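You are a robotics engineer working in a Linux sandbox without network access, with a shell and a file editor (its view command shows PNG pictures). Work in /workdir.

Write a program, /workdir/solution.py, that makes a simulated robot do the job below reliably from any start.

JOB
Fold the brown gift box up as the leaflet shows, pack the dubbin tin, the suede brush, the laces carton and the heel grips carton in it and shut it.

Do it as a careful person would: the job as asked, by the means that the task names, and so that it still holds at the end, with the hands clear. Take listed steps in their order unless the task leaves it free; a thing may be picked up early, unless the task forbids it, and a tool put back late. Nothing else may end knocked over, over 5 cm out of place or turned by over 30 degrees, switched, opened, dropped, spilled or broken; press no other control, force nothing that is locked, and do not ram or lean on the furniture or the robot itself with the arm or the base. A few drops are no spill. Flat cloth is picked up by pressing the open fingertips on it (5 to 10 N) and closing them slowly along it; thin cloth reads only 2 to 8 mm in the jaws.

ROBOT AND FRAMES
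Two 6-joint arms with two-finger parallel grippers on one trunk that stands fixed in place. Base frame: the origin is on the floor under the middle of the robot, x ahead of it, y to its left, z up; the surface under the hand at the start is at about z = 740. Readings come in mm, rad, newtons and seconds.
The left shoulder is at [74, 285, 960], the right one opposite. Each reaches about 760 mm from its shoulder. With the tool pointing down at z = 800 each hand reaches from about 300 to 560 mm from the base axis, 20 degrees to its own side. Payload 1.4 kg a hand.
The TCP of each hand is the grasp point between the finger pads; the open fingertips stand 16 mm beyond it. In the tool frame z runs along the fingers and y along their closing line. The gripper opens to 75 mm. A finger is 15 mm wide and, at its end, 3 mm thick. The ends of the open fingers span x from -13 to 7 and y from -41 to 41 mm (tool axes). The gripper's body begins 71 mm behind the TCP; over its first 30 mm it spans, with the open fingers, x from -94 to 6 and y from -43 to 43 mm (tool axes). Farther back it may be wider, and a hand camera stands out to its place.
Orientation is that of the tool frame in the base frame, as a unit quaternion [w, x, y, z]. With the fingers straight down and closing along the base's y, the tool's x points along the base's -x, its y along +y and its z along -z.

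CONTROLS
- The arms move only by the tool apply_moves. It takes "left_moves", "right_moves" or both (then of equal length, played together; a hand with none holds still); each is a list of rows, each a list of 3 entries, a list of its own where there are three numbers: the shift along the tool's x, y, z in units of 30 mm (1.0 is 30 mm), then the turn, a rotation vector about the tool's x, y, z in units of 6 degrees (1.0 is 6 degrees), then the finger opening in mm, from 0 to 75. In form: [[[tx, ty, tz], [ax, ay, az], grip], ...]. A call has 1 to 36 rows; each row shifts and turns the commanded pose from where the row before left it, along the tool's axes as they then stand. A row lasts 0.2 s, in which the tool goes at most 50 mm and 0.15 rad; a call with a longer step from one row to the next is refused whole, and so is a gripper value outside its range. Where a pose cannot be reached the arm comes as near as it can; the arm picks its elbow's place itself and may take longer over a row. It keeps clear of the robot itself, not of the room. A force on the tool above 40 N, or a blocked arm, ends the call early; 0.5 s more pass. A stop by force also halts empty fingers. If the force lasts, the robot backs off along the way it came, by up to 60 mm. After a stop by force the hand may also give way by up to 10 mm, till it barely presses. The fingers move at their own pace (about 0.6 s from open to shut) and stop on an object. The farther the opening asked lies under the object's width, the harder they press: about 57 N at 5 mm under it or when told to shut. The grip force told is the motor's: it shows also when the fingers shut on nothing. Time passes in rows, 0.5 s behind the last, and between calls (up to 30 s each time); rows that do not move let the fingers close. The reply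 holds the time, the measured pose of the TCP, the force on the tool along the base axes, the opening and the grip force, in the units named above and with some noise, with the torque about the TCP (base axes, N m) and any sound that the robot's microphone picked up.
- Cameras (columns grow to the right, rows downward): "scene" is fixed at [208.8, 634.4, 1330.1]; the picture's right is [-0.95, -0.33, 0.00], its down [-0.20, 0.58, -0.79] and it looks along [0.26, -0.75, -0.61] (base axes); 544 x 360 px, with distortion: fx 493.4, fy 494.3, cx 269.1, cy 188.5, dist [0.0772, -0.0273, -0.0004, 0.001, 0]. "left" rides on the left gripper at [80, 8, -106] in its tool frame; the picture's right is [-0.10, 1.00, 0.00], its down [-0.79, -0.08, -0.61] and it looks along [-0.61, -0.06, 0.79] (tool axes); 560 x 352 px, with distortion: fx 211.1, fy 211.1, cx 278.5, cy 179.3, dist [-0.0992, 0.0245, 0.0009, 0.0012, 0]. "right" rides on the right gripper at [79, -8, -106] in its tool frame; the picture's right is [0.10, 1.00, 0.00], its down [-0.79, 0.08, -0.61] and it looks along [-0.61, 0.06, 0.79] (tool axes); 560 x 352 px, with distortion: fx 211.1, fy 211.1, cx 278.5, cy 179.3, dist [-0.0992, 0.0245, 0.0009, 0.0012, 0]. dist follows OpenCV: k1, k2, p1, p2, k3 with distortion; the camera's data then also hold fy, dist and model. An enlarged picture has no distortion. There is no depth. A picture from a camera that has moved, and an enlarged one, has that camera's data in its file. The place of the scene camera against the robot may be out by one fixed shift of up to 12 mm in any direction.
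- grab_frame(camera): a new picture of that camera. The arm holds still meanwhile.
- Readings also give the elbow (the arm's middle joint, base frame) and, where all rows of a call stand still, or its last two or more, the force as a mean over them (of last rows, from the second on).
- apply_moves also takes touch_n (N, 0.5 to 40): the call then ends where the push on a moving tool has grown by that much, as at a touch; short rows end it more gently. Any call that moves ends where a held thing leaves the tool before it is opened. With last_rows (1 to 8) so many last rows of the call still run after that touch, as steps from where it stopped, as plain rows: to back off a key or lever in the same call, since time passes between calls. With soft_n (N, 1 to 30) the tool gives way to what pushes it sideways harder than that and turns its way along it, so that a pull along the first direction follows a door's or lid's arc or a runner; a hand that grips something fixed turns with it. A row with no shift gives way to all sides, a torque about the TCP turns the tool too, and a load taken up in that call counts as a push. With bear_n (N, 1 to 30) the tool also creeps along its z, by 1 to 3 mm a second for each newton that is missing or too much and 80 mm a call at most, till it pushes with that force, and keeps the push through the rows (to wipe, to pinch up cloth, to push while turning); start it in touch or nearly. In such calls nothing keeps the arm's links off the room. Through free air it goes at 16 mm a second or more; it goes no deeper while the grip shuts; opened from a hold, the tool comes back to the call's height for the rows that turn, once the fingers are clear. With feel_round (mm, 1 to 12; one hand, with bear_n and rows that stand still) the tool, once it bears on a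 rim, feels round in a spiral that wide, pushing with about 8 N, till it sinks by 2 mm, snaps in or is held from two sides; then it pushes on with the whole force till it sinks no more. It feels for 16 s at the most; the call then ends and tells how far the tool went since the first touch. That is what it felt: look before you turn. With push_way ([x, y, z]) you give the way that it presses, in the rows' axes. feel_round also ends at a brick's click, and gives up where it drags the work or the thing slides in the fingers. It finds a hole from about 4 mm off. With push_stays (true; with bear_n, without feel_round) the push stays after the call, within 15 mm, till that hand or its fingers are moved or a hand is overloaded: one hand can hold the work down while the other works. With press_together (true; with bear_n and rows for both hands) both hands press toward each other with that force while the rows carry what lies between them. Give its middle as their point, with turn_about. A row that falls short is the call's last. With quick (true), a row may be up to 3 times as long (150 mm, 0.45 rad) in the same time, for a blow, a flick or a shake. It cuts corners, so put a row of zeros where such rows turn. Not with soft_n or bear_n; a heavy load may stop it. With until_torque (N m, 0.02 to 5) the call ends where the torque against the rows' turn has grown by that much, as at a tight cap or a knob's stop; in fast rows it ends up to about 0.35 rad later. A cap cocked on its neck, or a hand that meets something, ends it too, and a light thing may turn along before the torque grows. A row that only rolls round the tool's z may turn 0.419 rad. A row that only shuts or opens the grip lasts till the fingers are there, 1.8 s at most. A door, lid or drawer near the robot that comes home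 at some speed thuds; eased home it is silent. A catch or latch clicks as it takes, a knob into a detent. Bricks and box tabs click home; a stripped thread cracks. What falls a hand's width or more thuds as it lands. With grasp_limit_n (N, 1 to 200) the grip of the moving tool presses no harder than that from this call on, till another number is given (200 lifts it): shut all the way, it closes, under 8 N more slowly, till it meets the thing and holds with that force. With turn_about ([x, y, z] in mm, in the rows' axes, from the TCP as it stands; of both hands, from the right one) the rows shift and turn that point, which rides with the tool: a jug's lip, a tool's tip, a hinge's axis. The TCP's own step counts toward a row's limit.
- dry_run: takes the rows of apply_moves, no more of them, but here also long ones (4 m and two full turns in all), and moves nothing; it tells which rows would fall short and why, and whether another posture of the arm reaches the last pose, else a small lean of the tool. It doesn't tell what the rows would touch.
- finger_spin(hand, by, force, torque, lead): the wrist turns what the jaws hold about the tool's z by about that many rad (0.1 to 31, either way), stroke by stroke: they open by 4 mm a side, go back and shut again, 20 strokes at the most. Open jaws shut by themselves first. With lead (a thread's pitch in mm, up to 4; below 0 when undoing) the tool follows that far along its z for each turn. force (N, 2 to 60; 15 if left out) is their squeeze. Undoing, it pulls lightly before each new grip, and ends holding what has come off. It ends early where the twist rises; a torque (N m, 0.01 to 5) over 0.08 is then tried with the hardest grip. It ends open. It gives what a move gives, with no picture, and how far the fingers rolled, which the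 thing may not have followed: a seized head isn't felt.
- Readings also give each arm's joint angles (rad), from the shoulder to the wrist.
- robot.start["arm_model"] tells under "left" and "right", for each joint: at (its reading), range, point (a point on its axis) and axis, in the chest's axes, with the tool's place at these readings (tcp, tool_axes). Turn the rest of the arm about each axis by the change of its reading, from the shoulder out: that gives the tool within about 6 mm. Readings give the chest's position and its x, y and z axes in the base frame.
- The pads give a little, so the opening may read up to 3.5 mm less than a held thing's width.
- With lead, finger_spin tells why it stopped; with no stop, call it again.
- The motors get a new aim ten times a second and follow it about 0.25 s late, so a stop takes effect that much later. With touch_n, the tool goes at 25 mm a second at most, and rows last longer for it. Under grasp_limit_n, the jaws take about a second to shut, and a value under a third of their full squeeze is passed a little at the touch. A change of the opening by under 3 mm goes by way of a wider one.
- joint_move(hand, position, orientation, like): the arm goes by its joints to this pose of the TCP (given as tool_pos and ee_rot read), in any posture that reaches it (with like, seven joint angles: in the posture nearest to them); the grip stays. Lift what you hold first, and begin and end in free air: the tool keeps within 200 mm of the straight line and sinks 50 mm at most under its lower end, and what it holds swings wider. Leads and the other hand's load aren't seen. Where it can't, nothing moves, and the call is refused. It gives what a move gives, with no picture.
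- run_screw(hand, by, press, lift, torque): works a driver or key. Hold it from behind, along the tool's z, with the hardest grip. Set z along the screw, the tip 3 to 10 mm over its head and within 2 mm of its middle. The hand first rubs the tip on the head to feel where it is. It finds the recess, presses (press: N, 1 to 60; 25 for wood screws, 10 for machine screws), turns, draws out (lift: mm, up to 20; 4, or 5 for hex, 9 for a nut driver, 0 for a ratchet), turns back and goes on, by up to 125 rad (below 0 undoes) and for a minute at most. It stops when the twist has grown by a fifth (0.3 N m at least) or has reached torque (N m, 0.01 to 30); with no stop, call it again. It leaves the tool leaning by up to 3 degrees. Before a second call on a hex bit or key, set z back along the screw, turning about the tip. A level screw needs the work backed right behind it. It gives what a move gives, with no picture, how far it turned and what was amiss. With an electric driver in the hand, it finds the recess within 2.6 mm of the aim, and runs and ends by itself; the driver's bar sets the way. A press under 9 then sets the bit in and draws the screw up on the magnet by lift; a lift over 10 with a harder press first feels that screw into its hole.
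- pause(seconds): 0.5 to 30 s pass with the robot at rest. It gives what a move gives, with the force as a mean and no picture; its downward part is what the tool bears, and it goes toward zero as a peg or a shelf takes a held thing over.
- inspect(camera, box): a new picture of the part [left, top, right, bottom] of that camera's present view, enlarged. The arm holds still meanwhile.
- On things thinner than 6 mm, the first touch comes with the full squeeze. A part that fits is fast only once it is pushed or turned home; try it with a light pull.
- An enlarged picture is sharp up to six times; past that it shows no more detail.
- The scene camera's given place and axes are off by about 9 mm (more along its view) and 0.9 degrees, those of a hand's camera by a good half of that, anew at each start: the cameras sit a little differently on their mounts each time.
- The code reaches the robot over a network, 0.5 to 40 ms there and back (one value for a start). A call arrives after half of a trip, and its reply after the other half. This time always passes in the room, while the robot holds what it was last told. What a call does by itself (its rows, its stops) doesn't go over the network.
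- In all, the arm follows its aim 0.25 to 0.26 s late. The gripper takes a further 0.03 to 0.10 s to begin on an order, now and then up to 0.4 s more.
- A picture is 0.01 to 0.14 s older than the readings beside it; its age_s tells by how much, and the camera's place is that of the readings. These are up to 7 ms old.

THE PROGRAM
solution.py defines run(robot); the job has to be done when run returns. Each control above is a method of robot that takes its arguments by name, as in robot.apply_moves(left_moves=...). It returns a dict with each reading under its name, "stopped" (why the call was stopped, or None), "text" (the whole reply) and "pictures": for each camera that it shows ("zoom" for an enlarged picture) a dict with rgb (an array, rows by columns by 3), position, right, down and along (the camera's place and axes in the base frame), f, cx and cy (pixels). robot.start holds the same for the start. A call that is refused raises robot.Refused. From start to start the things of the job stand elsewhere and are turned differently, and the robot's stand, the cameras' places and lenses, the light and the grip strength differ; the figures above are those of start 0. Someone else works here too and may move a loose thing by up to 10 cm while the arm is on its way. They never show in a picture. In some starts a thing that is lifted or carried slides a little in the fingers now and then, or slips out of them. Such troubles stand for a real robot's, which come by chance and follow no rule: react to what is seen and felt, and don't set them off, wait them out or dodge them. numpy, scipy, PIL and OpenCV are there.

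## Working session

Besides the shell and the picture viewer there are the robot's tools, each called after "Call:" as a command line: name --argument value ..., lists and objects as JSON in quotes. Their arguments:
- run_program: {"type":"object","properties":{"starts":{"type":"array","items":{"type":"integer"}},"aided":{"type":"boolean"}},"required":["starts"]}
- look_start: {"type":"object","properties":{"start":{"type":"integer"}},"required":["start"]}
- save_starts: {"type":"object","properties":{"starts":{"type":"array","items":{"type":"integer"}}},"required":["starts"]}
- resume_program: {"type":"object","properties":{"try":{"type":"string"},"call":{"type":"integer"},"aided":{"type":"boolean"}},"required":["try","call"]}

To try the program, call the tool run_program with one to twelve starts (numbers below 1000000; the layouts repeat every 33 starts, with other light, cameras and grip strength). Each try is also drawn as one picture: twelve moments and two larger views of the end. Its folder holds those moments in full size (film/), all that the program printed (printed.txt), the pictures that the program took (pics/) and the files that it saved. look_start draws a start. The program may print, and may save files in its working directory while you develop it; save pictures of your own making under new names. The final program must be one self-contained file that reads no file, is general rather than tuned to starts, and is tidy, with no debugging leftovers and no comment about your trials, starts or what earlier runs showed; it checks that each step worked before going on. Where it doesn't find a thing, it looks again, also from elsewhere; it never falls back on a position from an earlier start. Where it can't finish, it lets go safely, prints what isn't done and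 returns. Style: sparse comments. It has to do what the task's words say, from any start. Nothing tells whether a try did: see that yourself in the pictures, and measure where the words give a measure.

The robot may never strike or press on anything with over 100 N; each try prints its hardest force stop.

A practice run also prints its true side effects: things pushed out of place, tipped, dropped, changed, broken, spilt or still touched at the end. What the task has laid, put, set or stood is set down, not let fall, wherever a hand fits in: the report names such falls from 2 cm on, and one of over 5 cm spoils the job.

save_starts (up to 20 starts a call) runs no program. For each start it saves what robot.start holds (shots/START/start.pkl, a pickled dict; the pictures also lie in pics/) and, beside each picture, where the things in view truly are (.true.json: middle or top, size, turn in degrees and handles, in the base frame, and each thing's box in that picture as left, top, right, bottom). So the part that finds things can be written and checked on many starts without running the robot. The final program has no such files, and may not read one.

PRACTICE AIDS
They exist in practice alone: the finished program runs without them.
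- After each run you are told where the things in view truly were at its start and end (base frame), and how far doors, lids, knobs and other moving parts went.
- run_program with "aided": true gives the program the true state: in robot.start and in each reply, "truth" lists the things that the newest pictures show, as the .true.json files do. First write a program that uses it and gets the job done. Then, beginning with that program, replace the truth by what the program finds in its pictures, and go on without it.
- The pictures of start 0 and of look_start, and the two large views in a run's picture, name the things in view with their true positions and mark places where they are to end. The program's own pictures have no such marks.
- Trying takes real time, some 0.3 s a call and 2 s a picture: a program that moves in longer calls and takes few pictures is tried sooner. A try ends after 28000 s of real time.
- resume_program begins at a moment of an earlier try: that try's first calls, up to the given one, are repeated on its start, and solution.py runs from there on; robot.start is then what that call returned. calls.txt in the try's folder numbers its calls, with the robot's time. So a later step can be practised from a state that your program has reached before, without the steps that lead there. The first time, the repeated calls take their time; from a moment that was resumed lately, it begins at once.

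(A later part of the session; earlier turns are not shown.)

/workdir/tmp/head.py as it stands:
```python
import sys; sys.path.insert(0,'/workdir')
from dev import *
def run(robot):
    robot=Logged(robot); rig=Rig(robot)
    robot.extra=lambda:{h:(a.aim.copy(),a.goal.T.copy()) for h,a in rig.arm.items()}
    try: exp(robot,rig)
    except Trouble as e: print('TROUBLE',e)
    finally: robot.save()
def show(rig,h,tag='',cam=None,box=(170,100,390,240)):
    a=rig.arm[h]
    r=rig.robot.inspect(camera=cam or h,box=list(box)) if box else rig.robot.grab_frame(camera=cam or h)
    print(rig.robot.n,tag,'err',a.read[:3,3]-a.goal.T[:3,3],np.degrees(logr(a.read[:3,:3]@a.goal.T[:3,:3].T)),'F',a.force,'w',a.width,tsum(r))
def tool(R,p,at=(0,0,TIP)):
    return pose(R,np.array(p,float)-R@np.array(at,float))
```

View /workdir/tmp/m.png

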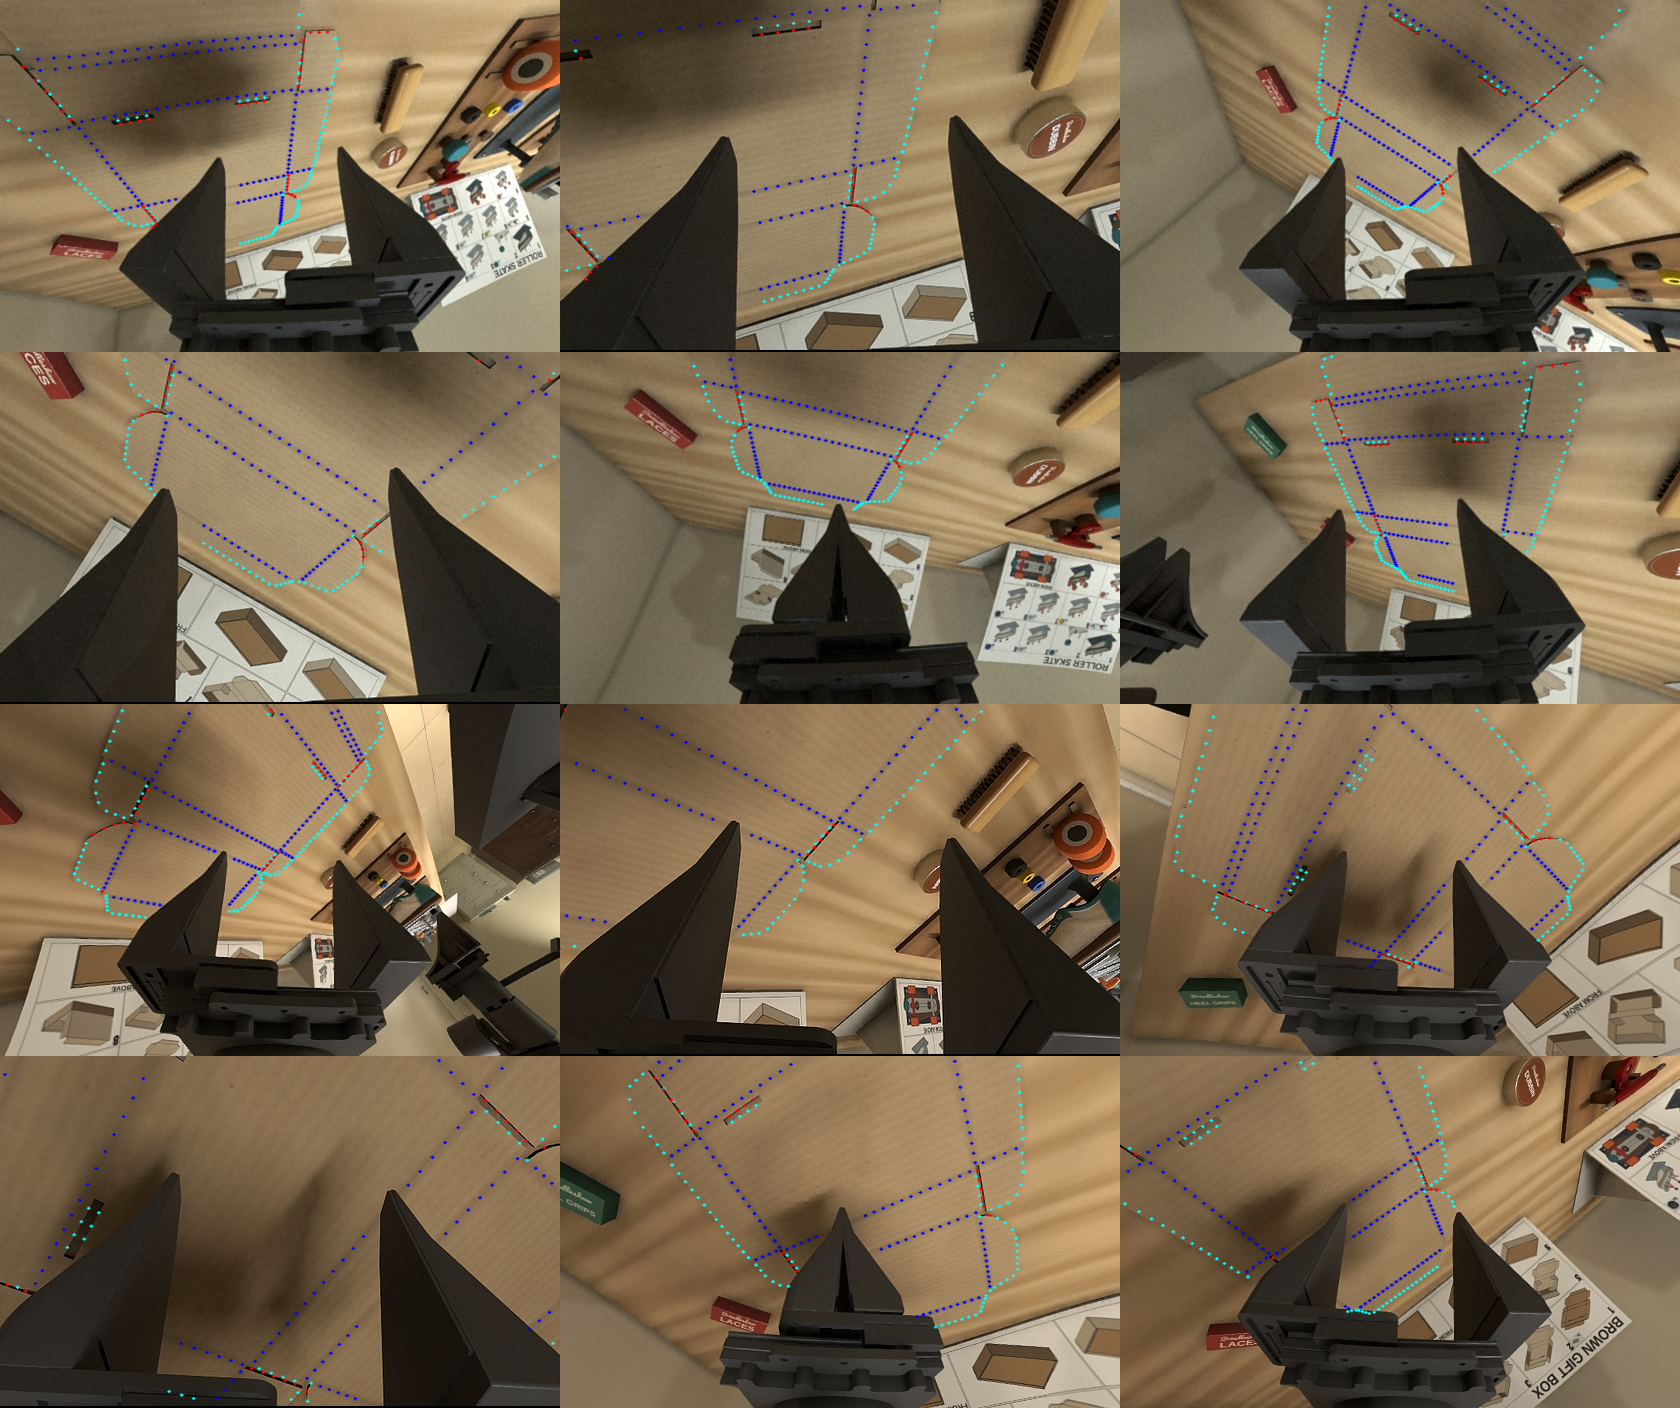

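```bash
cd /workdir; ls; cat b.sh last.sh; wc -l src/* tmp/*.py; cat src/kin.py src/motion.py
```

```text
__pycache__
b.sh
dev.py
last.sh
lib.py
montage.py
order.txt
pics
py
runs
shots
solution.py
src
start0
tmp
cd /workdir; cat src/kin.py src/model.py src/motion.py tmp/head.py tmp/e.py > solution.py; python3 -m py_compile solution.py
cd /workdir; d=$(ls -dt runs/* | head -1); echo $d; cat $d/printed.txt | cut -c1-250; python3 montage.py tmp/m.png ${1:-4} ${2:-0.7} $(ls $d/pics/*.png | grep -v /000_)
  216 src/fit.py
  111 src/kin.py
   94 src/model.py
  103 src/motion.py
   16 tmp/e.py
   14 tmp/f1.py
   22 tmp/geo.py
   14 tmp/head.py
   22 tmp/id.py
   26 tmp/id2.py
   18 tmp/kin0.py
   14 tmp/kt.py
   17 tmp/ov.py
   18 tmp/rect.py
   31 tmp/t1.py
   38 tmp/t2.py
  774 total
import math

import cv2
import numpy as np
from scipy import ndimage
from scipy.optimize import least_squares
from scipy.spatial.transform import Rotation

# ---------------------------------------------------------------- geometry

EX, EY, EZ = np.eye(3)
DOWN = np.diag([-1.0, 1.0, -1.0])
HANDS = ("left", "right")
SIDE = {"left": 1, "right": -1}


def vec(*a):
    return np.array(a, float)


def unit(v):
    return np.asarray(v, float) / np.linalg.norm(v)


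def rotv(v):
    return cv2.Rodrigues(np.asarray(v, float))[0]


def logr(R):
    return Rotation.from_matrix(R).as_rotvec()


def rot(axis, deg):
    return rotv(unit(axis) * math.radians(deg))


def pose(R=None, p=None):
    T = np.eye(4)
    if R is not None:
        T[:3, :3] = R
    if p is not None:
        T[:3, 3] = p
    return T


def inv(T):
    return pose(T[:3, :3].T, -T[:3, :3].T @ T[:3, 3])


def move_pts(T, P):
    return np.asarray(P, float) @ T[:3, :3].T + T[:3, 3]


def about(point, axis, deg):
    R = rot(axis, deg)
    return pose(R, np.asarray(point, float) - R @ point)


def blend(A, B, t):
    return pose(A[:3, :3] @ rotv(t * logr(A[:3, :3].T @ B[:3, :3])), A[:3, 3] + t * (B[:3, 3] - A[:3, 3]))


def gap(A, B):
    return np.linalg.norm(A[:3, 3] - B[:3, 3]), math.degrees(np.linalg.norm(logr(A[:3, :3].T @ B[:3, :3])))


def wrap(deg):
    return (deg + 180) % 360 - 180


def heading(v):
    return math.degrees(math.atan2(v[1], v[0]))


# ---------------------------------------------------------------- arm model

LOW = vec(-2.583, -1.535, 0.035, -1.535, 0.035, -2.059)
HIGH = vec(2.583, 2.059, 3.054, 1.535, 3.106, 2.059)
UPPER, FORE, FORE_BEND = 264.0, math.hypot(245, 60), math.atan2(60, 245)


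def arm_frames(hand, q):
    """Frames of the six links and of the tool; at home they all have the base's axes."""
    s = SIDE[hand]
    axes = (-s * EZ, EY, EY, EY, s * EX, s * EZ)
    steps = ((60, 300 * s, 960), (20, 0, 0), (0, 0, 264), (245, 0, 60), (0, 0, -74), (0, 0, 0))
    home = (0, 0, math.pi / 2, math.pi / 2, math.pi / 2, 0)
    T, out = np.eye(4), []
    for axis, step, a, a0 in zip(axes, steps, q, home):
        T = T @ pose(rotv(axis * (a - a0)), step)
        out.append(T)
    return out + [T @ pose(DOWN, (-44, 0, -166.3))]


def joints_for(hand, T):
    """Joint angles for a tool pose, and the least room to a limit (rad; below 0 if out of reach)."""
    s = SIDE[hand]
    x, z = T[:3, 0], T[:3, 2]
    w = T[:3, 3] - 44 * x - 166.3 * z - vec(60, 300 * s, 960)
    yaw = math.atan2(w[1], w[0])
    out, n = vec(math.cos(yaw), math.sin(yaw), 0), vec(-math.sin(yaw), math.cos(yaw), 0)
    pitch = math.atan2(-z @ out, -z[2])
    r, h = w @ out - 20 + 74 * math.sin(pitch), w[2] + 74 * math.cos(pitch)
    c = (r * r + h * h - UPPER ** 2 - FORE ** 2) / (2 * UPPER * FORE)
    bend = math.acos(min(max(c, -1), 1))
    q2 = math.pi / 2 - math.atan2(h, r) - math.atan2(FORE * math.sin(bend), UPPER + FORE * math.cos(bend))
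    q3 = bend + FORE_BEND
    lean = math.asin(min(max(z @ n, -1), 1))
    local = (rotv(EZ * yaw) @ rotv(EY * pitch) @ rotv(EX * lean)).T @ -x
    q = vec(-s * yaw, q2, q3, pitch - q2 - q3 + math.pi, math.pi / 2 + s * lean, s * math.atan2(local[1], local[0]))
    return q, min((q - LOW).min(), (HIGH - q).min(), (0.97 - c) * 3)


# ---------------------------------------------------------------- motion

STIFF = vec(80, 80, 80, 10, 10, 10)                 # N m / rad
STICK = np.radians([0.3, 1.15, 1.0, 1.5, 1.4, 1.7])  # lag of each joint behind its aim, from friction
TIP = 16.0


class Trouble(Exception):
    pass


def jacobian(hand, q, point):
    s = SIDE[hand]
    axes = (-s * EZ, EY, EY, EY, s * EX, s * EZ)
    return np.array([np.cross(F[:3, :3] @ a, point - F[:3, 3]) for F, a in zip(arm_frames(hand, q), axes)]).T


class Step:
    """One row: the tool's pose, the opening, and the force that the tool is to exert at a point of it."""

    def __init__(self, T, grip, force=(0, 0, 0), at=(0, 0, TIP)):
        self.T, self.grip, self.force, self.at = T, float(grip), np.array(force, float), np.array(at, float)

    def toward(self, other, t):
        return Step(blend(self.T, other.T, t), self.grip + t * (other.grip - self.grip),
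                    self.force + t * (other.force - self.force), self.at + t * (other.at - self.at))


class Arm:
    def __init__(self, hand, reading):
        self.hand = hand
        self.update(reading)
        self.resync()

    def resync(self):
        self.aim = self.read.copy()
        self.goal = Step(self.read.copy(), min(self.width, 75))
        self.q_goal = self.q.copy()
        self.way = np.zeros(6)

    def update(self, r):
        h = self.hand
        w, x, y, z = r[h + "_ee_rot"]
        self.q = np.array(r[h + "_joint angles"])[[0, 1, 3, 4, 5, 6]]
        self.read = pose(Rotation.from_quat([x, y, z, w]).as_matrix(), r[h + "_tool_pos"])
        self.width = r[h + "_gripper_width"]
        self.force = np.array(r[h + "_ft_force"])

    def aim_for(self, step):
        """The pose to command so that friction and the wanted force leave the tool at the step's pose."""
        q, _ = joints_for(self.hand, step.T)
        self.way = np.clip(self.way + (q - self.q_goal) / math.radians(0.12), -1, 1)
        self.q_goal, self.goal = q, step
        load = jacobian(self.hand, q, move_pts(step.T, step.at)).T @ step.force / 1000
        return arm_frames(self.hand, np.clip(q + STICK * self.way + load / STIFF, LOW + 0.01, HIGH - 0.01))[-1]


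class Rig:
    def __init__(self, robot):
        self.robot = robot
        self.arm = {h: Arm(h, robot.start) for h in HANDS}
        self.last = robot.start

    def play(self, left=None, right=None, **options):
        paths = {h: p for h, p in (("left", left), ("right", right)) if p}
        count = max(len(p) for p in paths.values())
        rows = {h: [] for h in paths}
        for k in range(count):
            steps = {h: p[min(k, len(p) - 1)] for h, p in paths.items()}
            aims = {h: self.arm[h].aim_for(s) for h, s in steps.items()}
            parts = max(math.ceil(max(d / 48, a / 8.3, 0.01)) for d, a in (gap(self.arm[h].aim, aims[h]) for h in paths))
            for h in paths:
                arm = self.arm[h]
                first = arm.aim
                for i in range(parts):
                    T = blend(first, aims[h], (i + 1) / parts)
                    D = inv(arm.aim) @ T
                    rows[h].append([(D[:3, 3] / 30).tolist(), (np.degrees(logr(D[:3, :3])) / 6).tolist(), steps[h].grip])
                    arm.aim = T
        for k in range(0, len(rows[h]), 36):
            self.last = self.robot.apply_moves(**{h + "_moves": r[k:k + 36] for h, r in rows.items()}, **options)
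            for arm in self.arm.values():
                arm.update(self.last)
            if self.last["stopped"]:
                for h in paths:
                    self.arm[h].resync()
                raise Trouble(self.last["stopped"])
        return self.last

    def line(self, hand, *steps, speed=30.0, turn=6.0):
        """Rows from the arm's present goal through the steps."""
        out, a = [], self.arm[hand].goal
        for b in steps:
            d, ang = gap(a.T, b.T)
            n = math.ceil(max(d / speed, ang / turn, np.linalg.norm(b.force - a.force) / 4, 1))
            out += [a.toward(b, (i + 1) / n) for i in range(n)]
            a = b
        return out

    def go(self, hand, *steps, **pace):
        return self.play(**{hand: self.line(hand, *steps, **pace)})
```

```bash
cd /workdir; cat src/model.py src/fit.py; cat tmp/head.py tmp/e.py dev.py lib.py
```

```text
# ---------------------------------------------------------------- the box

# Box frame: origin under the middle of the base, x toward the lid, y to the left, z up.
TABLE, CARD = 740.0, 3.0


def mirrored(half):
    return half + [(u, -v) for u, v in half[::-1]]


# name: parent, a point of the crease, its axis, outline on the flat blank
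PANELS = {
    "base": (None, (0, 0), (0, 0), mirrored([(67.5, 101.5), (-67.5, 101.5)])),
    "front": ("base", (-67.5, 0), (0, 1), mirrored([(-67.5, 101.5), (-110.5, 101.5)])),
    "rim": ("front", (-110.5, 0), (0, 1), mirrored([(-110.5, 97.8), (-117.4, 97.5)])),
    "inner": ("rim", (-117.4, 0), (0, 1), mirrored([(-117.4, 97.5), (-156.4, 94.5), (-156.4, 72.5), (-159.4, 70.5),
                                                    (-159.4, 39.5), (-156.4, 37.2)])),
    "back": ("base", (67.5, 0), (0, -1), mirrored([(110.5, 100.2), (67.5, 100.2)])),
    "lid": ("back", (110.5, 0), (0, -1), mirrored([(235.5, 97), (110.5, 97)])),
    "flap": ("lid", (235.5, 0), (0, -1), mirrored([(269.5, 80.1), (235.5, 90.8)])),
}
for _s in (1, -1):
    for _name, _parent, _point, _axis, _outline in (
            ("side", "base", (0, 101.5), (_s, 0), [(64.2, 101.5), (64.2, 142.6), (-64.2, 142.6), (-64.2, 101.5)]),
            ("front ear", ("side", _s), (-64.2, 123), (0, 1),
             [(-64.2, 103.5), (-64.2, 141.1), (-99.5, 141.1), (-118.7, 130.7), (-118.7, 103.5)]),
            ("back ear", ("side", _s), (64.2, 123), (0, -1),
             [(64.2, 103.5), (113.7, 103.5), (113.7, 130.6), (94.2, 141.1), (64.2, 141.1)]),
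            ("wing", "lid", (173, 97), (_s, 0),
             [(228, 97), (214, 130.8), (154, 130.8), (140, 124), (130, 117.3), (122.6, 110.5), (118, 103.7),
              (116.3, 97)])):
        PANELS[_name, _s] = (_parent, (_point[0], _point[1] * _s), _axis, [(u, v * _s) for u, v in _outline][::_s])
SLOTS = [[(-57.7, 37.2 * s), (-57.7, 73.5 * s), (-62.5, 73.5 * s), (-62.5, 37.2 * s)] for s in (1, -1)]


def panel_pose(name, angles):
    """Takes points of the flat blank to where the folds (degrees) put that panel, in the box frame."""
    parent, point, axis, _ = PANELS[name]
    if parent is None:
        return np.eye(4)
    return panel_pose(parent, angles) @ about((*point, CARD / 2), (*axis, 0), angles.get(name, 0.0))


# ---------------------------------------------------------------- pictures

class View:
    def __init__(self, pic):
        self.rgb = pic["rgb"]
        u, _, vt = np.linalg.svd(np.array([pic["right"], pic["down"], pic["along"]], float).T)
        self.T = pose(u @ vt, pic["position"])
        self.f = vec(pic["f"], pic.get("fy", pic["f"]))
        self.c = vec(pic["cx"], pic["cy"])
        self.dist = np.array(pic.get("dist", np.zeros(5)), float)
        self.size = vec(self.rgb.shape[1], self.rgb.shape[0])
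        self.mask = self._tones = None

    def tones(self):
        """Log brightness, two log colour ratios, and the mask."""
        if self._tones is None:
            r, g, b = np.log(self.rgb.astype(np.float32) + 6).transpose(2, 0, 1)
            mask = np.zeros_like(r) if self.mask is None else self.mask.astype(np.float32)
            self._tones = np.dstack([0.4 * r + 0.45 * g + 0.15 * b, r - g, g - b, mask])
        return self._tones

    def pixels(self, P, T=None):
        T = self.T if T is None else T
        d = (np.asarray(P, float) - T[:3, 3]) @ T[:3, :3]
        z = np.maximum(d[..., 2], 1e-3)
        x, y = d[..., 0] / z, d[..., 1] / z
        k1, k2, p1, p2, _ = self.dist
        r2 = np.minimum(x * x + y * y, 4.0)
        k = 1 + k1 * r2 + k2 * r2 * r2
        return np.stack([x * k + 2 * p1 * x * y + p2 * (r2 + 2 * x * x),
                         y * k + p1 * (r2 + 2 * y * y) + 2 * p2 * x * y], -1) * self.f + self.c

    def rays(self, px):
        d = (np.asarray(px, float) - self.c) / self.f
        x, y = d[..., 0], d[..., 1]
        k1, k2, p1, p2, _ = self.dist
        for _ in range(12 if k1 else 0):
            r2 = x * x + y * y
            k = 1 + k1 * r2 + k2 * r2 * r2
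            x, y = ((d[..., 0] - 2 * p1 * x * y - p2 * (r2 + 2 * x * x)) / k,
                    (d[..., 1] - p1 * (r2 + 2 * y * y) - 2 * p2 * x * y) / k)
        return np.stack([x, y, np.ones_like(x)], -1) @ self.T[:3, :3].T

    def on_level(self, px, z):
        d = self.rays(px)
        return self.T[:3, 3] + d * ((z - self.T[2, 3]) / d[..., 2])[..., None]

    def inside(self, px, margin=0):
        return ((px > margin) & (px < self.size - 1 - margin)).all(-1)


# ---------------------------------------------------------------- fitting the card to pictures

def in_polygon(pts, poly):
    x, y = pts[..., 0, None], pts[..., 1, None]
    a, b = poly, np.roll(poly, -1, 0)
    cross = (a[:, 1] > y) != (b[:, 1] > y)
    at = a[:, 0] + (y - a[:, 1]) * (b[:, 0] - a[:, 0]) / np.where(a[:, 1] == b[:, 1], 1, b[:, 1] - a[:, 1])
    return (cross & (x < at)).sum(-1) % 2 == 1


NAMES = list(PANELS)
OUTLINES = [np.array(PANELS[n][3], float) for n in NAMES]


def card_marks(step=9.0):
    """Points along the cuts and creases: place, outward direction, panel, and the crease's panel or -1."""
    marks = []
    for k, outline in [*enumerate(OUTLINES), *((0, np.array(s)) for s in SLOTS)]:
        hole = len(outline) == 4 and k == 0 and abs(outline[0, 0]) < 60
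        for a, b in zip(outline, np.roll(outline, -1, 0)):
            length = np.linalg.norm(b - a)
            if length < 7:
                continue
            out = vec(b[1] - a[1], a[0] - b[0]) / length
            if in_polygon((a + b) / 2 + 0.3 * out, outline) != hole:
                out = -out
            n = max(1, round((length - 3) / step))
            for t in (np.arange(n) + 0.5) / n:
                p = a + (b - a) * (1.5 + t * (length - 3)) / length
                beyond = [j for j, o in enumerate(OUTLINES) if j != k and in_polygon(p + 0.5 * out, o)]
                if not beyond:
                    marks.append((*p, *out, k, -1))
                elif PANELS[NAMES[beyond[0]]][0] == NAMES[k]:
                    marks.append((*p, *out, k, beyond[0]))
    return np.array(marks)


MARKS = card_marks()


def all_panel_poses(angles):
    out = {}
    for name, (parent, point, axis, _) in PANELS.items():
        out[name] = np.eye(4) if parent is None else out[parent] @ about(
            (*point, CARD / 2), (*axis, 0), angles.get(name, 0.0))
    return np.array([out[n] for n in NAMES])


def finger_mask(view, tool, width):
    """Where the hand's own fingers and body stand in its picture."""
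    mask = np.zeros(view.rgb.shape[:2], np.uint8)
    parts = [[(x, y, z) for x in (8, -95) for y in (-50, 50) for z in (-68, -80)]]
    for s in (1, -1):
        parts.append([(x, s * (width / 2 + y), z) for z, xs, ys in (
            (18, (-8, 7), (-2, 5)), (-25, (-45, 8), (-2, 14)), (-72, (-95, 8), (-2, 28))) for x in xs for y in ys])
    for part in parts:
        px = view.pixels(move_pts(tool, part))
        cv2.fillConvexPoly(mask, cv2.convexHull(np.clip(px, -5e3, 5e3).astype(np.int32)), 1)
    return cv2.dilate(mask, np.ones((5, 5), np.uint8))


class Sight:
    """The marks of the card as one picture should show them, and how well it shows them at each sideways shift."""

    SUB = 2

    def __init__(self, view, camera, angles, reach, panels=None):
        frames = all_panel_poses(angles)
        eye = camera[:3, 3]
        m = MARKS if panels is None else MARKS[np.isin(MARKS[:, 4], [NAMES.index(n) for n in panels])]
        k, child = m[:, 4].astype(int), m[:, 5].astype(int)
        local_eye = np.einsum("nji,nj->ni", frames[:, :3, :3], eye - frames[:, :3, 3])
        to_eye = local_eye[k] - np.c_[m[:, :2], np.full(len(m), CARD / 2)]
        facing = (to_eye[:, :2] * m[:, 2:4]).sum(1) / np.linalg.norm(to_eye, axis=1)
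        crease = child >= 0
        face = (facing > 0.12) & ~crease
        height = np.where(face, CARD / 2, np.where(to_eye[:, 2] > 0, CARD, 0))
        local = np.c_[m[:, :2], height, np.ones(len(m))]
        P = np.einsum("nij,nj->ni", frames[k], local)[:, :3]
        bent = np.array([abs(angles.get(n, 0.0)) for n in NAMES])[child]
        keep = ~crease | ((bent < 30) & (to_eye[:, 2] > 0.15 * np.linalg.norm(to_eye, axis=1)))
        for j, F in enumerate(frames):
            q, e = (P - F[:3, 3]) @ F[:3, :3], local_eye[j]
            with np.errstate(divide="ignore", invalid="ignore"):
                t = (CARD / 2 - q[:, 2]) / (e[2] - q[:, 2])
            hit = (t > 0) & (t < 1) & (k != j) & (abs(q[:, 2] - CARD / 2) > 2)
            if hit.any():
                keep[hit] &= ~in_polygon((q[hit] + t[hit, None] * (e - q[hit]))[:, :2], OUTLINES[j])

        def shifted(d):
            return view.pixels(P + np.einsum("nij,nj->ni", frames[k][:, :3, :3], d), camera) - px

        px = view.pixels(P, camera)
        along = shifted(np.c_[-m[:, 3], m[:, 2], 0 * k] * 0.1) * 10
        scale = np.linalg.norm(along, axis=1) + 1e-9
        normal = along[:, ::-1] * (1, -1) / scale[:, None]
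        wide = abs((shifted(np.where(crease[:, None], np.c_[m[:, 2:4], 0 * k] * 4.5, EZ * CARD)) * normal).sum(1))
        keep &= view.inside(px, 4) & ((P - eye) @ camera[:3, 2] > 25) & (scale > 0.12)
        keep &= (~crease | (wide > 1.0))
        if view.mask is not None:
            at = np.clip(px, 0, view.size - 1).astype(int)
            keep &= view.mask[at[:, 1], at[:, 0]] == 0
        self.view, self.reach = view, reach
        self.k, self.local, self.px, self.normal = k[keep], local[keep], px[keep], normal[keep]
        self.crease, self.face = crease[keep], face[keep]
        self.score = self.scores(along[keep], wide[keep]) if keep.any() else np.zeros((0, 2 * reach * self.SUB + 1))

    def scores(self, along, wide):
        view, sub, pad = self.view, self.SUB, 14
        s = np.arange(-(self.reach + pad) * sub, (self.reach + pad) * sub + 1) / sub
        length = np.clip(4 * np.linalg.norm(along, axis=1), 3, 9)
        t = np.linspace(-1, 1, 7)[None, :, None] * (along * (length / np.linalg.norm(along, axis=1))[:, None])[:, None]
        grid = (self.px[:, None, None] + t[:, :, None] + s[:, None] * self.normal[:, None, None]).astype(np.float32)
        grid = grid.reshape(-1, len(s), 2)
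        strip = cv2.remap(view.tones(), grid, None, cv2.INTER_LINEAR, borderValue=(0, 0, 0, 1))
        strip = strip.reshape(len(self.px), 7, len(s), 4).mean(1)
        total = np.cumsum(strip, 1)
        rows, mid = np.arange(len(strip))[:, None], np.arange(pad * sub, len(s) - pad * sub)[None]

        def mean(lo, hi):
            lo, hi = (np.round(np.broadcast_to(x, len(strip)) * sub).astype(int)[:, None] for x in (lo, hi))
            return (total[rows, mid + hi] - total[rows, mid + lo - 1]) / (hi - lo + 1)[..., None]

        half = np.clip(wide / 2, 0.5, 7)
        core = np.maximum(half - 0.5, 0.5) * np.where(self.crease, 0.7, 1)
        near, far = half + 0.8, half + np.where(self.crease, 1.8 + 0.7 * half, 2.3)
        middle, left, right = mean(-core, core), mean(-far, -near), mean(near, far)
        dl, dr = left[..., 0] - middle[..., 0], right[..., 0] - middle[..., 0]
        dark = np.maximum(0.75 * np.minimum(dl, dr) + 0.25 * np.minimum(np.maximum(dl, dr), 3 * np.minimum(dl, dr)), 0)
        a, b = mean(-2, -0.5), mean(0.5, 2)
        slope = (mean(3, 5) - mean(0.5, 2.5) + mean(-2.5, -0.5) - mean(-5, -3)) / 2
        jump = np.linalg.norm((b - a - slope)[..., :3] * (1, 1.5, 1.5), axis=-1)
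        level = np.where(self.crease, 0.03, np.where(self.face, np.clip(0.04 * wide, 0.04, 0.2), 0.05))[:, None]
        r = np.where((self.crease | self.face)[:, None], dark, jump) / level
        score = r * r / (1 + r * r) * (0.8 + 0.2 * r / np.maximum(ndimage.maximum_filter1d(r, 13, 1), 1e-6)) ** 3
        return (score * (np.maximum(left[..., 3], right[..., 3]) < 0.05)).astype(np.float32)

    def shifts(self, camera, angles):
        P = np.einsum("nij,nj->ni", all_panel_poses(angles)[self.k], self.local)[:, :3]
        return ((self.view.pixels(P, camera) - self.px) * self.normal).sum(1)


def climb(score, J, prior_at, x, widths):
    """Moves x (in units of its prior spread) so that the shifts J x sit on peaks of the score rows."""
    s = (np.arange(score.shape[1]) - score.shape[1] // 2) / Sight.SUB
    for width in widths:
        for _ in range(3):
            w = score * np.exp(-0.5 * ((s - (J @ x)[:, None]) / width) ** 2)
            mass = w.sum(1) + 1e-9
            target = w @ s / mass
            weight = np.minimum(mass / (Sight.SUB * min(width, 1.5) * 1.5), 1) ** 2 / (0.5 + width) ** 2
            H = (J.T * weight) @ J + np.eye(len(x))
            x = np.linalg.solve(H, (J.T * weight) @ target + prior_at)
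    return x, H


def score_at(score, shifts):
    at = np.clip(np.round(shifts * Sight.SUB).astype(int) + score.shape[1] // 2, 0, score.shape[1] - 1)
    return score[np.arange(len(score)), at]


class Fit:
    """Finds the parameters for which scene(x) = (camera poses in the box frame, folds) matches the pictures."""

    def __init__(self, views, scene, spread, panels=None, tries=6000):
        spread = np.array(spread, float)
        rng = np.random.default_rng(0)
        x = np.zeros(len(spread))
        for stage, reach in enumerate((None, 8, 5)):
            cameras, angles = scene(x * spread)
            if reach is None:
                probe = [Sight(v, c, angles, 1, panels) for v, c in zip(views, cameras)]
                swing = np.linalg.norm(self.slopes(probe, scene, x, spread), axis=1)
                reach = int(np.clip(2.8 * np.percentile(swing, 80), 6, 45)) if len(swing) else 6
            sights = [Sight(v, c, angles, reach, panels) for v, c in zip(views, cameras)]
            score = np.concatenate([s.score for s in sights])
            J = self.slopes(sights, scene, x, spread)
            if len(score) < 4:
                self.x, self.H, self.count, self.quality, self.sights = x * spread, np.eye(len(x)), 0, 0.0, []
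                self.sigma = spread
                return
            score -= 0.7 * score.mean(1, keepdims=True)
            peaks = np.maximum(score, 0)
            if stage == 0:
                step = self.search(score, peaks, J, rng, tries, reach)
            else:
                step, H = climb(peaks, J, -x, np.zeros(len(x)), (2.5, 1.5, 1) if stage == 1 else (1.2, 0.8))
            x = x + step
        self.x, self.H, self.sights = x * spread, H, sights
        self.sigma = np.sqrt(np.diag(np.linalg.inv(H))) * spread
        self.hits = score_at(ndimage.maximum_filter1d(peaks, 3, 1), J @ step)
        self.k = np.concatenate([s.k for s in sights])
        self.count, self.quality = len(self.hits), float(self.hits.mean())

    @staticmethod
    def slopes(sights, scene, x, spread):
        columns = []
        for d in np.eye(len(x)) * 0.02:
            cameras, angles = scene((x + d) * spread)
            columns.append(np.concatenate([s.shifts(c, angles) for s, c in zip(sights, cameras)]) / 0.02)
        return np.array(columns).T

    @staticmethod
    def search(score, peaks, J, rng, tries, reach):
        n = J.shape[1]
        X, value = rng.normal(size=(tries, n)) * 1.1, None
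        for blur, noise in ((reach / 9, 0.35), (reach / 14, 0.18), (reach / 22, 0.08), (reach / 30, 0)):
            soft = ndimage.gaussian_filter1d(score, max(blur, 0.7) * Sight.SUB, axis=1) * max(blur / 1.2, 1)
            value = score_at(soft, X @ J.T).sum(1) - 0.25 * (X * X).sum(1)
            X = X[np.argsort(-value)[:60]]
            if noise:
                X = np.concatenate([X, np.repeat(X, tries // 120, 0) + noise * rng.normal(size=(tries // 120 * 60, n))])
        ends = [climb(peaks, J, np.zeros(n), x, (3, 2, 1.2))[0] for x in X[:48:6]]
        return max(ends, key=lambda x: score_at(score, J @ x).sum() - 0.25 * x @ x)
import sys; sys.path.insert(0,'/workdir')
from dev import *
def run(robot):
    robot=Logged(robot); rig=Rig(robot)
    robot.extra=lambda:{h:(a.aim.copy(),a.goal.T.copy()) for h,a in rig.arm.items()}
    try: exp(robot,rig)
    except Trouble as e: print('TROUBLE',e)
    finally: robot.save()
def show(rig,h,tag='',cam=None,box=(170,100,390,240)):
    a=rig.arm[h]
    r=rig.robot.inspect(camera=cam or h,box=list(box)) if box else rig.robot.grab_frame(camera=cam or h)
    print(rig.robot.n,tag,'err',a.read[:3,3]-a.goal.T[:3,3],np.degrees(logr(a.read[:3,:3]@a.goal.T[:3,:3].T)),'F',a.force,'w',a.width,tsum(r))
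def tool(R,p,at=(0,0,TIP)):
    return pose(R,np.array(p,float)-R@np.array(at,float))
def exp(robot,rig):
    B=true_box(robot.start['truth'],pose,rot,EZ); RB=B[:3,:3]
    def S(R,p,g,F=(0,0,0),at=(0,0,TIP)): return Step(B@tool(R,p,at),g,RB@np.array(F,float),at)
    RL=rot(EX,-15)@DOWN
    RR=rot(EX,55)@DOWN; w=50; at=(0,-w/2,TIP)
    rig.play(left=rig.line('left',S(RL,(0,50,100),0),S(RL,(0,50,20),0)),right=rig.line('right',S(RR,(0,-160,100),w,at=at),S(RR,(0,-160,20),w,at=at)))
    robot.inspect(camera='right',box=[205,135,275,180])
    rig.go('left',S(RL,(0,50,2.6),0),S(RL,(0,50,2.6),0,(0,0,-22)),speed=6)
    for tilt,yaw,pitch in ((30,0,0),(50,0,0),(65,0,0),(50,35,0),(50,-35,0),(45,0,-15)):
        RR=rot(EZ,yaw)@rot(EX,tilt)@DOWN@rot(EY,pitch)
        if joints_for('right',S(RR,(0,-165,15),w,at=at).T)[1]<0.05: print('unreachable',tilt,yaw,pitch); continue
        rig.go('right',S(RR,(0,-165,15),w,at=at))
        try: rig.go('right',S(RR,(0,-160,0),w,at=at),S(RR,(0,-160,0),w,(0,0,-5),at),S(RR,(0,-142,0),w,(0,4,-5),at),S(RR,(0,-138,0),w,(0,12,-6),at),speed=4)
        except Trouble as e: print(e)
        show(rig,'right',f'{tilt} {yaw} {pitch}',box=(190,115,310,195))
        rig.go('right',S(RR,(0,-165,0),w,(0,-3,-1),at),S(RR,(0,-165,15),w,at=at),speed=8)
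"""Development harness: logs every call."""
import pickle, atexit, time
import numpy as np
np.set_printoptions(precision=1,suppress=True,linewidth=170)
class Logged:
    def __init__(s,robot):
        s.r=robot; s.start=robot.start; s.Refused=robot.Refused; s.log=[('start',{},robot.start,None)]; s.extra=None; s.n=0
    def __getattr__(s,name):
        f=getattr(s.r,name)
        def call(**kw):
            s.n+=1
            r=f(**kw)
            s.log.append((name,kw,r,s.extra() if s.extra else None)); return r
        return call
    def save(s): pickle.dump(s.log,open('log.pkl','wb'))
def true_box(truth,pose,rot,EZ):
    b=[t for t in truth if t['name']=='brown gift box']
    if not b: return None
    b=b[0]
    return pose(rot(EZ,b['yaw']+90),(b['centre'][0],b['centre'][1],740))
SHORT={'left side':'Ls','right side':'Rs','left front ear':'Lfe','right front ear':'Rfe','left back ear':'Lbe','right back ear':'Rbe','front wall':'fw','wall top':'wt','inner wall':'iw','back wall':'bw','lid':'lid','lid flap':'flap','left lid wing':'Lw','right lid wing':'Rw'}
def tsum(r):
    out=[]
    for t in r.get('truth') or []:
        n=t['name']
        if n=='brown gift box': out.append(f"box{[int(x) for x in t['centre']]}y{t['yaw']+90:.0f}t{t['tilt']}")
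        elif n.startswith('brown') and 'now' in t and abs(t['now'])>0.5: out.append(f"{SHORT[n[15:]]}={t['now']:.0f}")
    return ' '.join(out)
import sys,pickle,time,glob,os,json; sys.path.insert(0,'/workdir')
for _f in open('/workdir/order.txt').read().split(): exec(compile(open(f'/workdir/src/{_f}.py').read(),_f,'exec'))
from dev import *
from PIL import Image
def rdpose(r,h):
    w,x,y,z=r[h+'_ee_rot']; return pose(Rotation.from_quat([x,y,z,w]).as_matrix(),r[h+'_tool_pos'])
def draw(v,cam,angles,im=None,col=(0,255,255),sc=1):
    im=cv2.resize(v.rgb,None,fx=sc,fy=sc,interpolation=cv2.INTER_CUBIC) if im is None else im
    s=Sight(v,cam,angles,1)
    for p,f,c in zip(s.px,s.face,s.crease):
        cv2.circle(im,tuple((((p+.5)*sc-.5)*16).astype(int).tolist()),int(16*1.0),(255,0,0) if f else (0,0,255) if c else col,-1,cv2.LINE_AA,4)
    return im
def sheet(ims,ncol,fn='/workdir/tmp/m.png'):
    h=max(i.shape[0] for i in ims); w=max(i.shape[1] for i in ims); nr=(len(ims)+ncol-1)//ncol
    M=np.zeros((nr*h,ncol*w,3),np.uint8)
    for k,i in enumerate(ims): M[k//ncol*h:k//ncol*h+i.shape[0],k%ncol*w:k%ncol*w+i.shape[1]]=i
    Image.fromarray(M).save(fn)
def hand_views(L):
    last=None
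    for i,(n,kw,r,C) in enumerate(L):
        if 'left_tool_pos' in r: last=r
        if n in('grab_frame','inspect') and kw['camera']!='scene':
            h=kw['camera']; v=View(list(r['pictures'].values())[0]); T=rdpose(last,h)
            v.mask=finger_mask(v,T,last[h+'_gripper_width'])
            yield i,h,v,T,last,r,C
```

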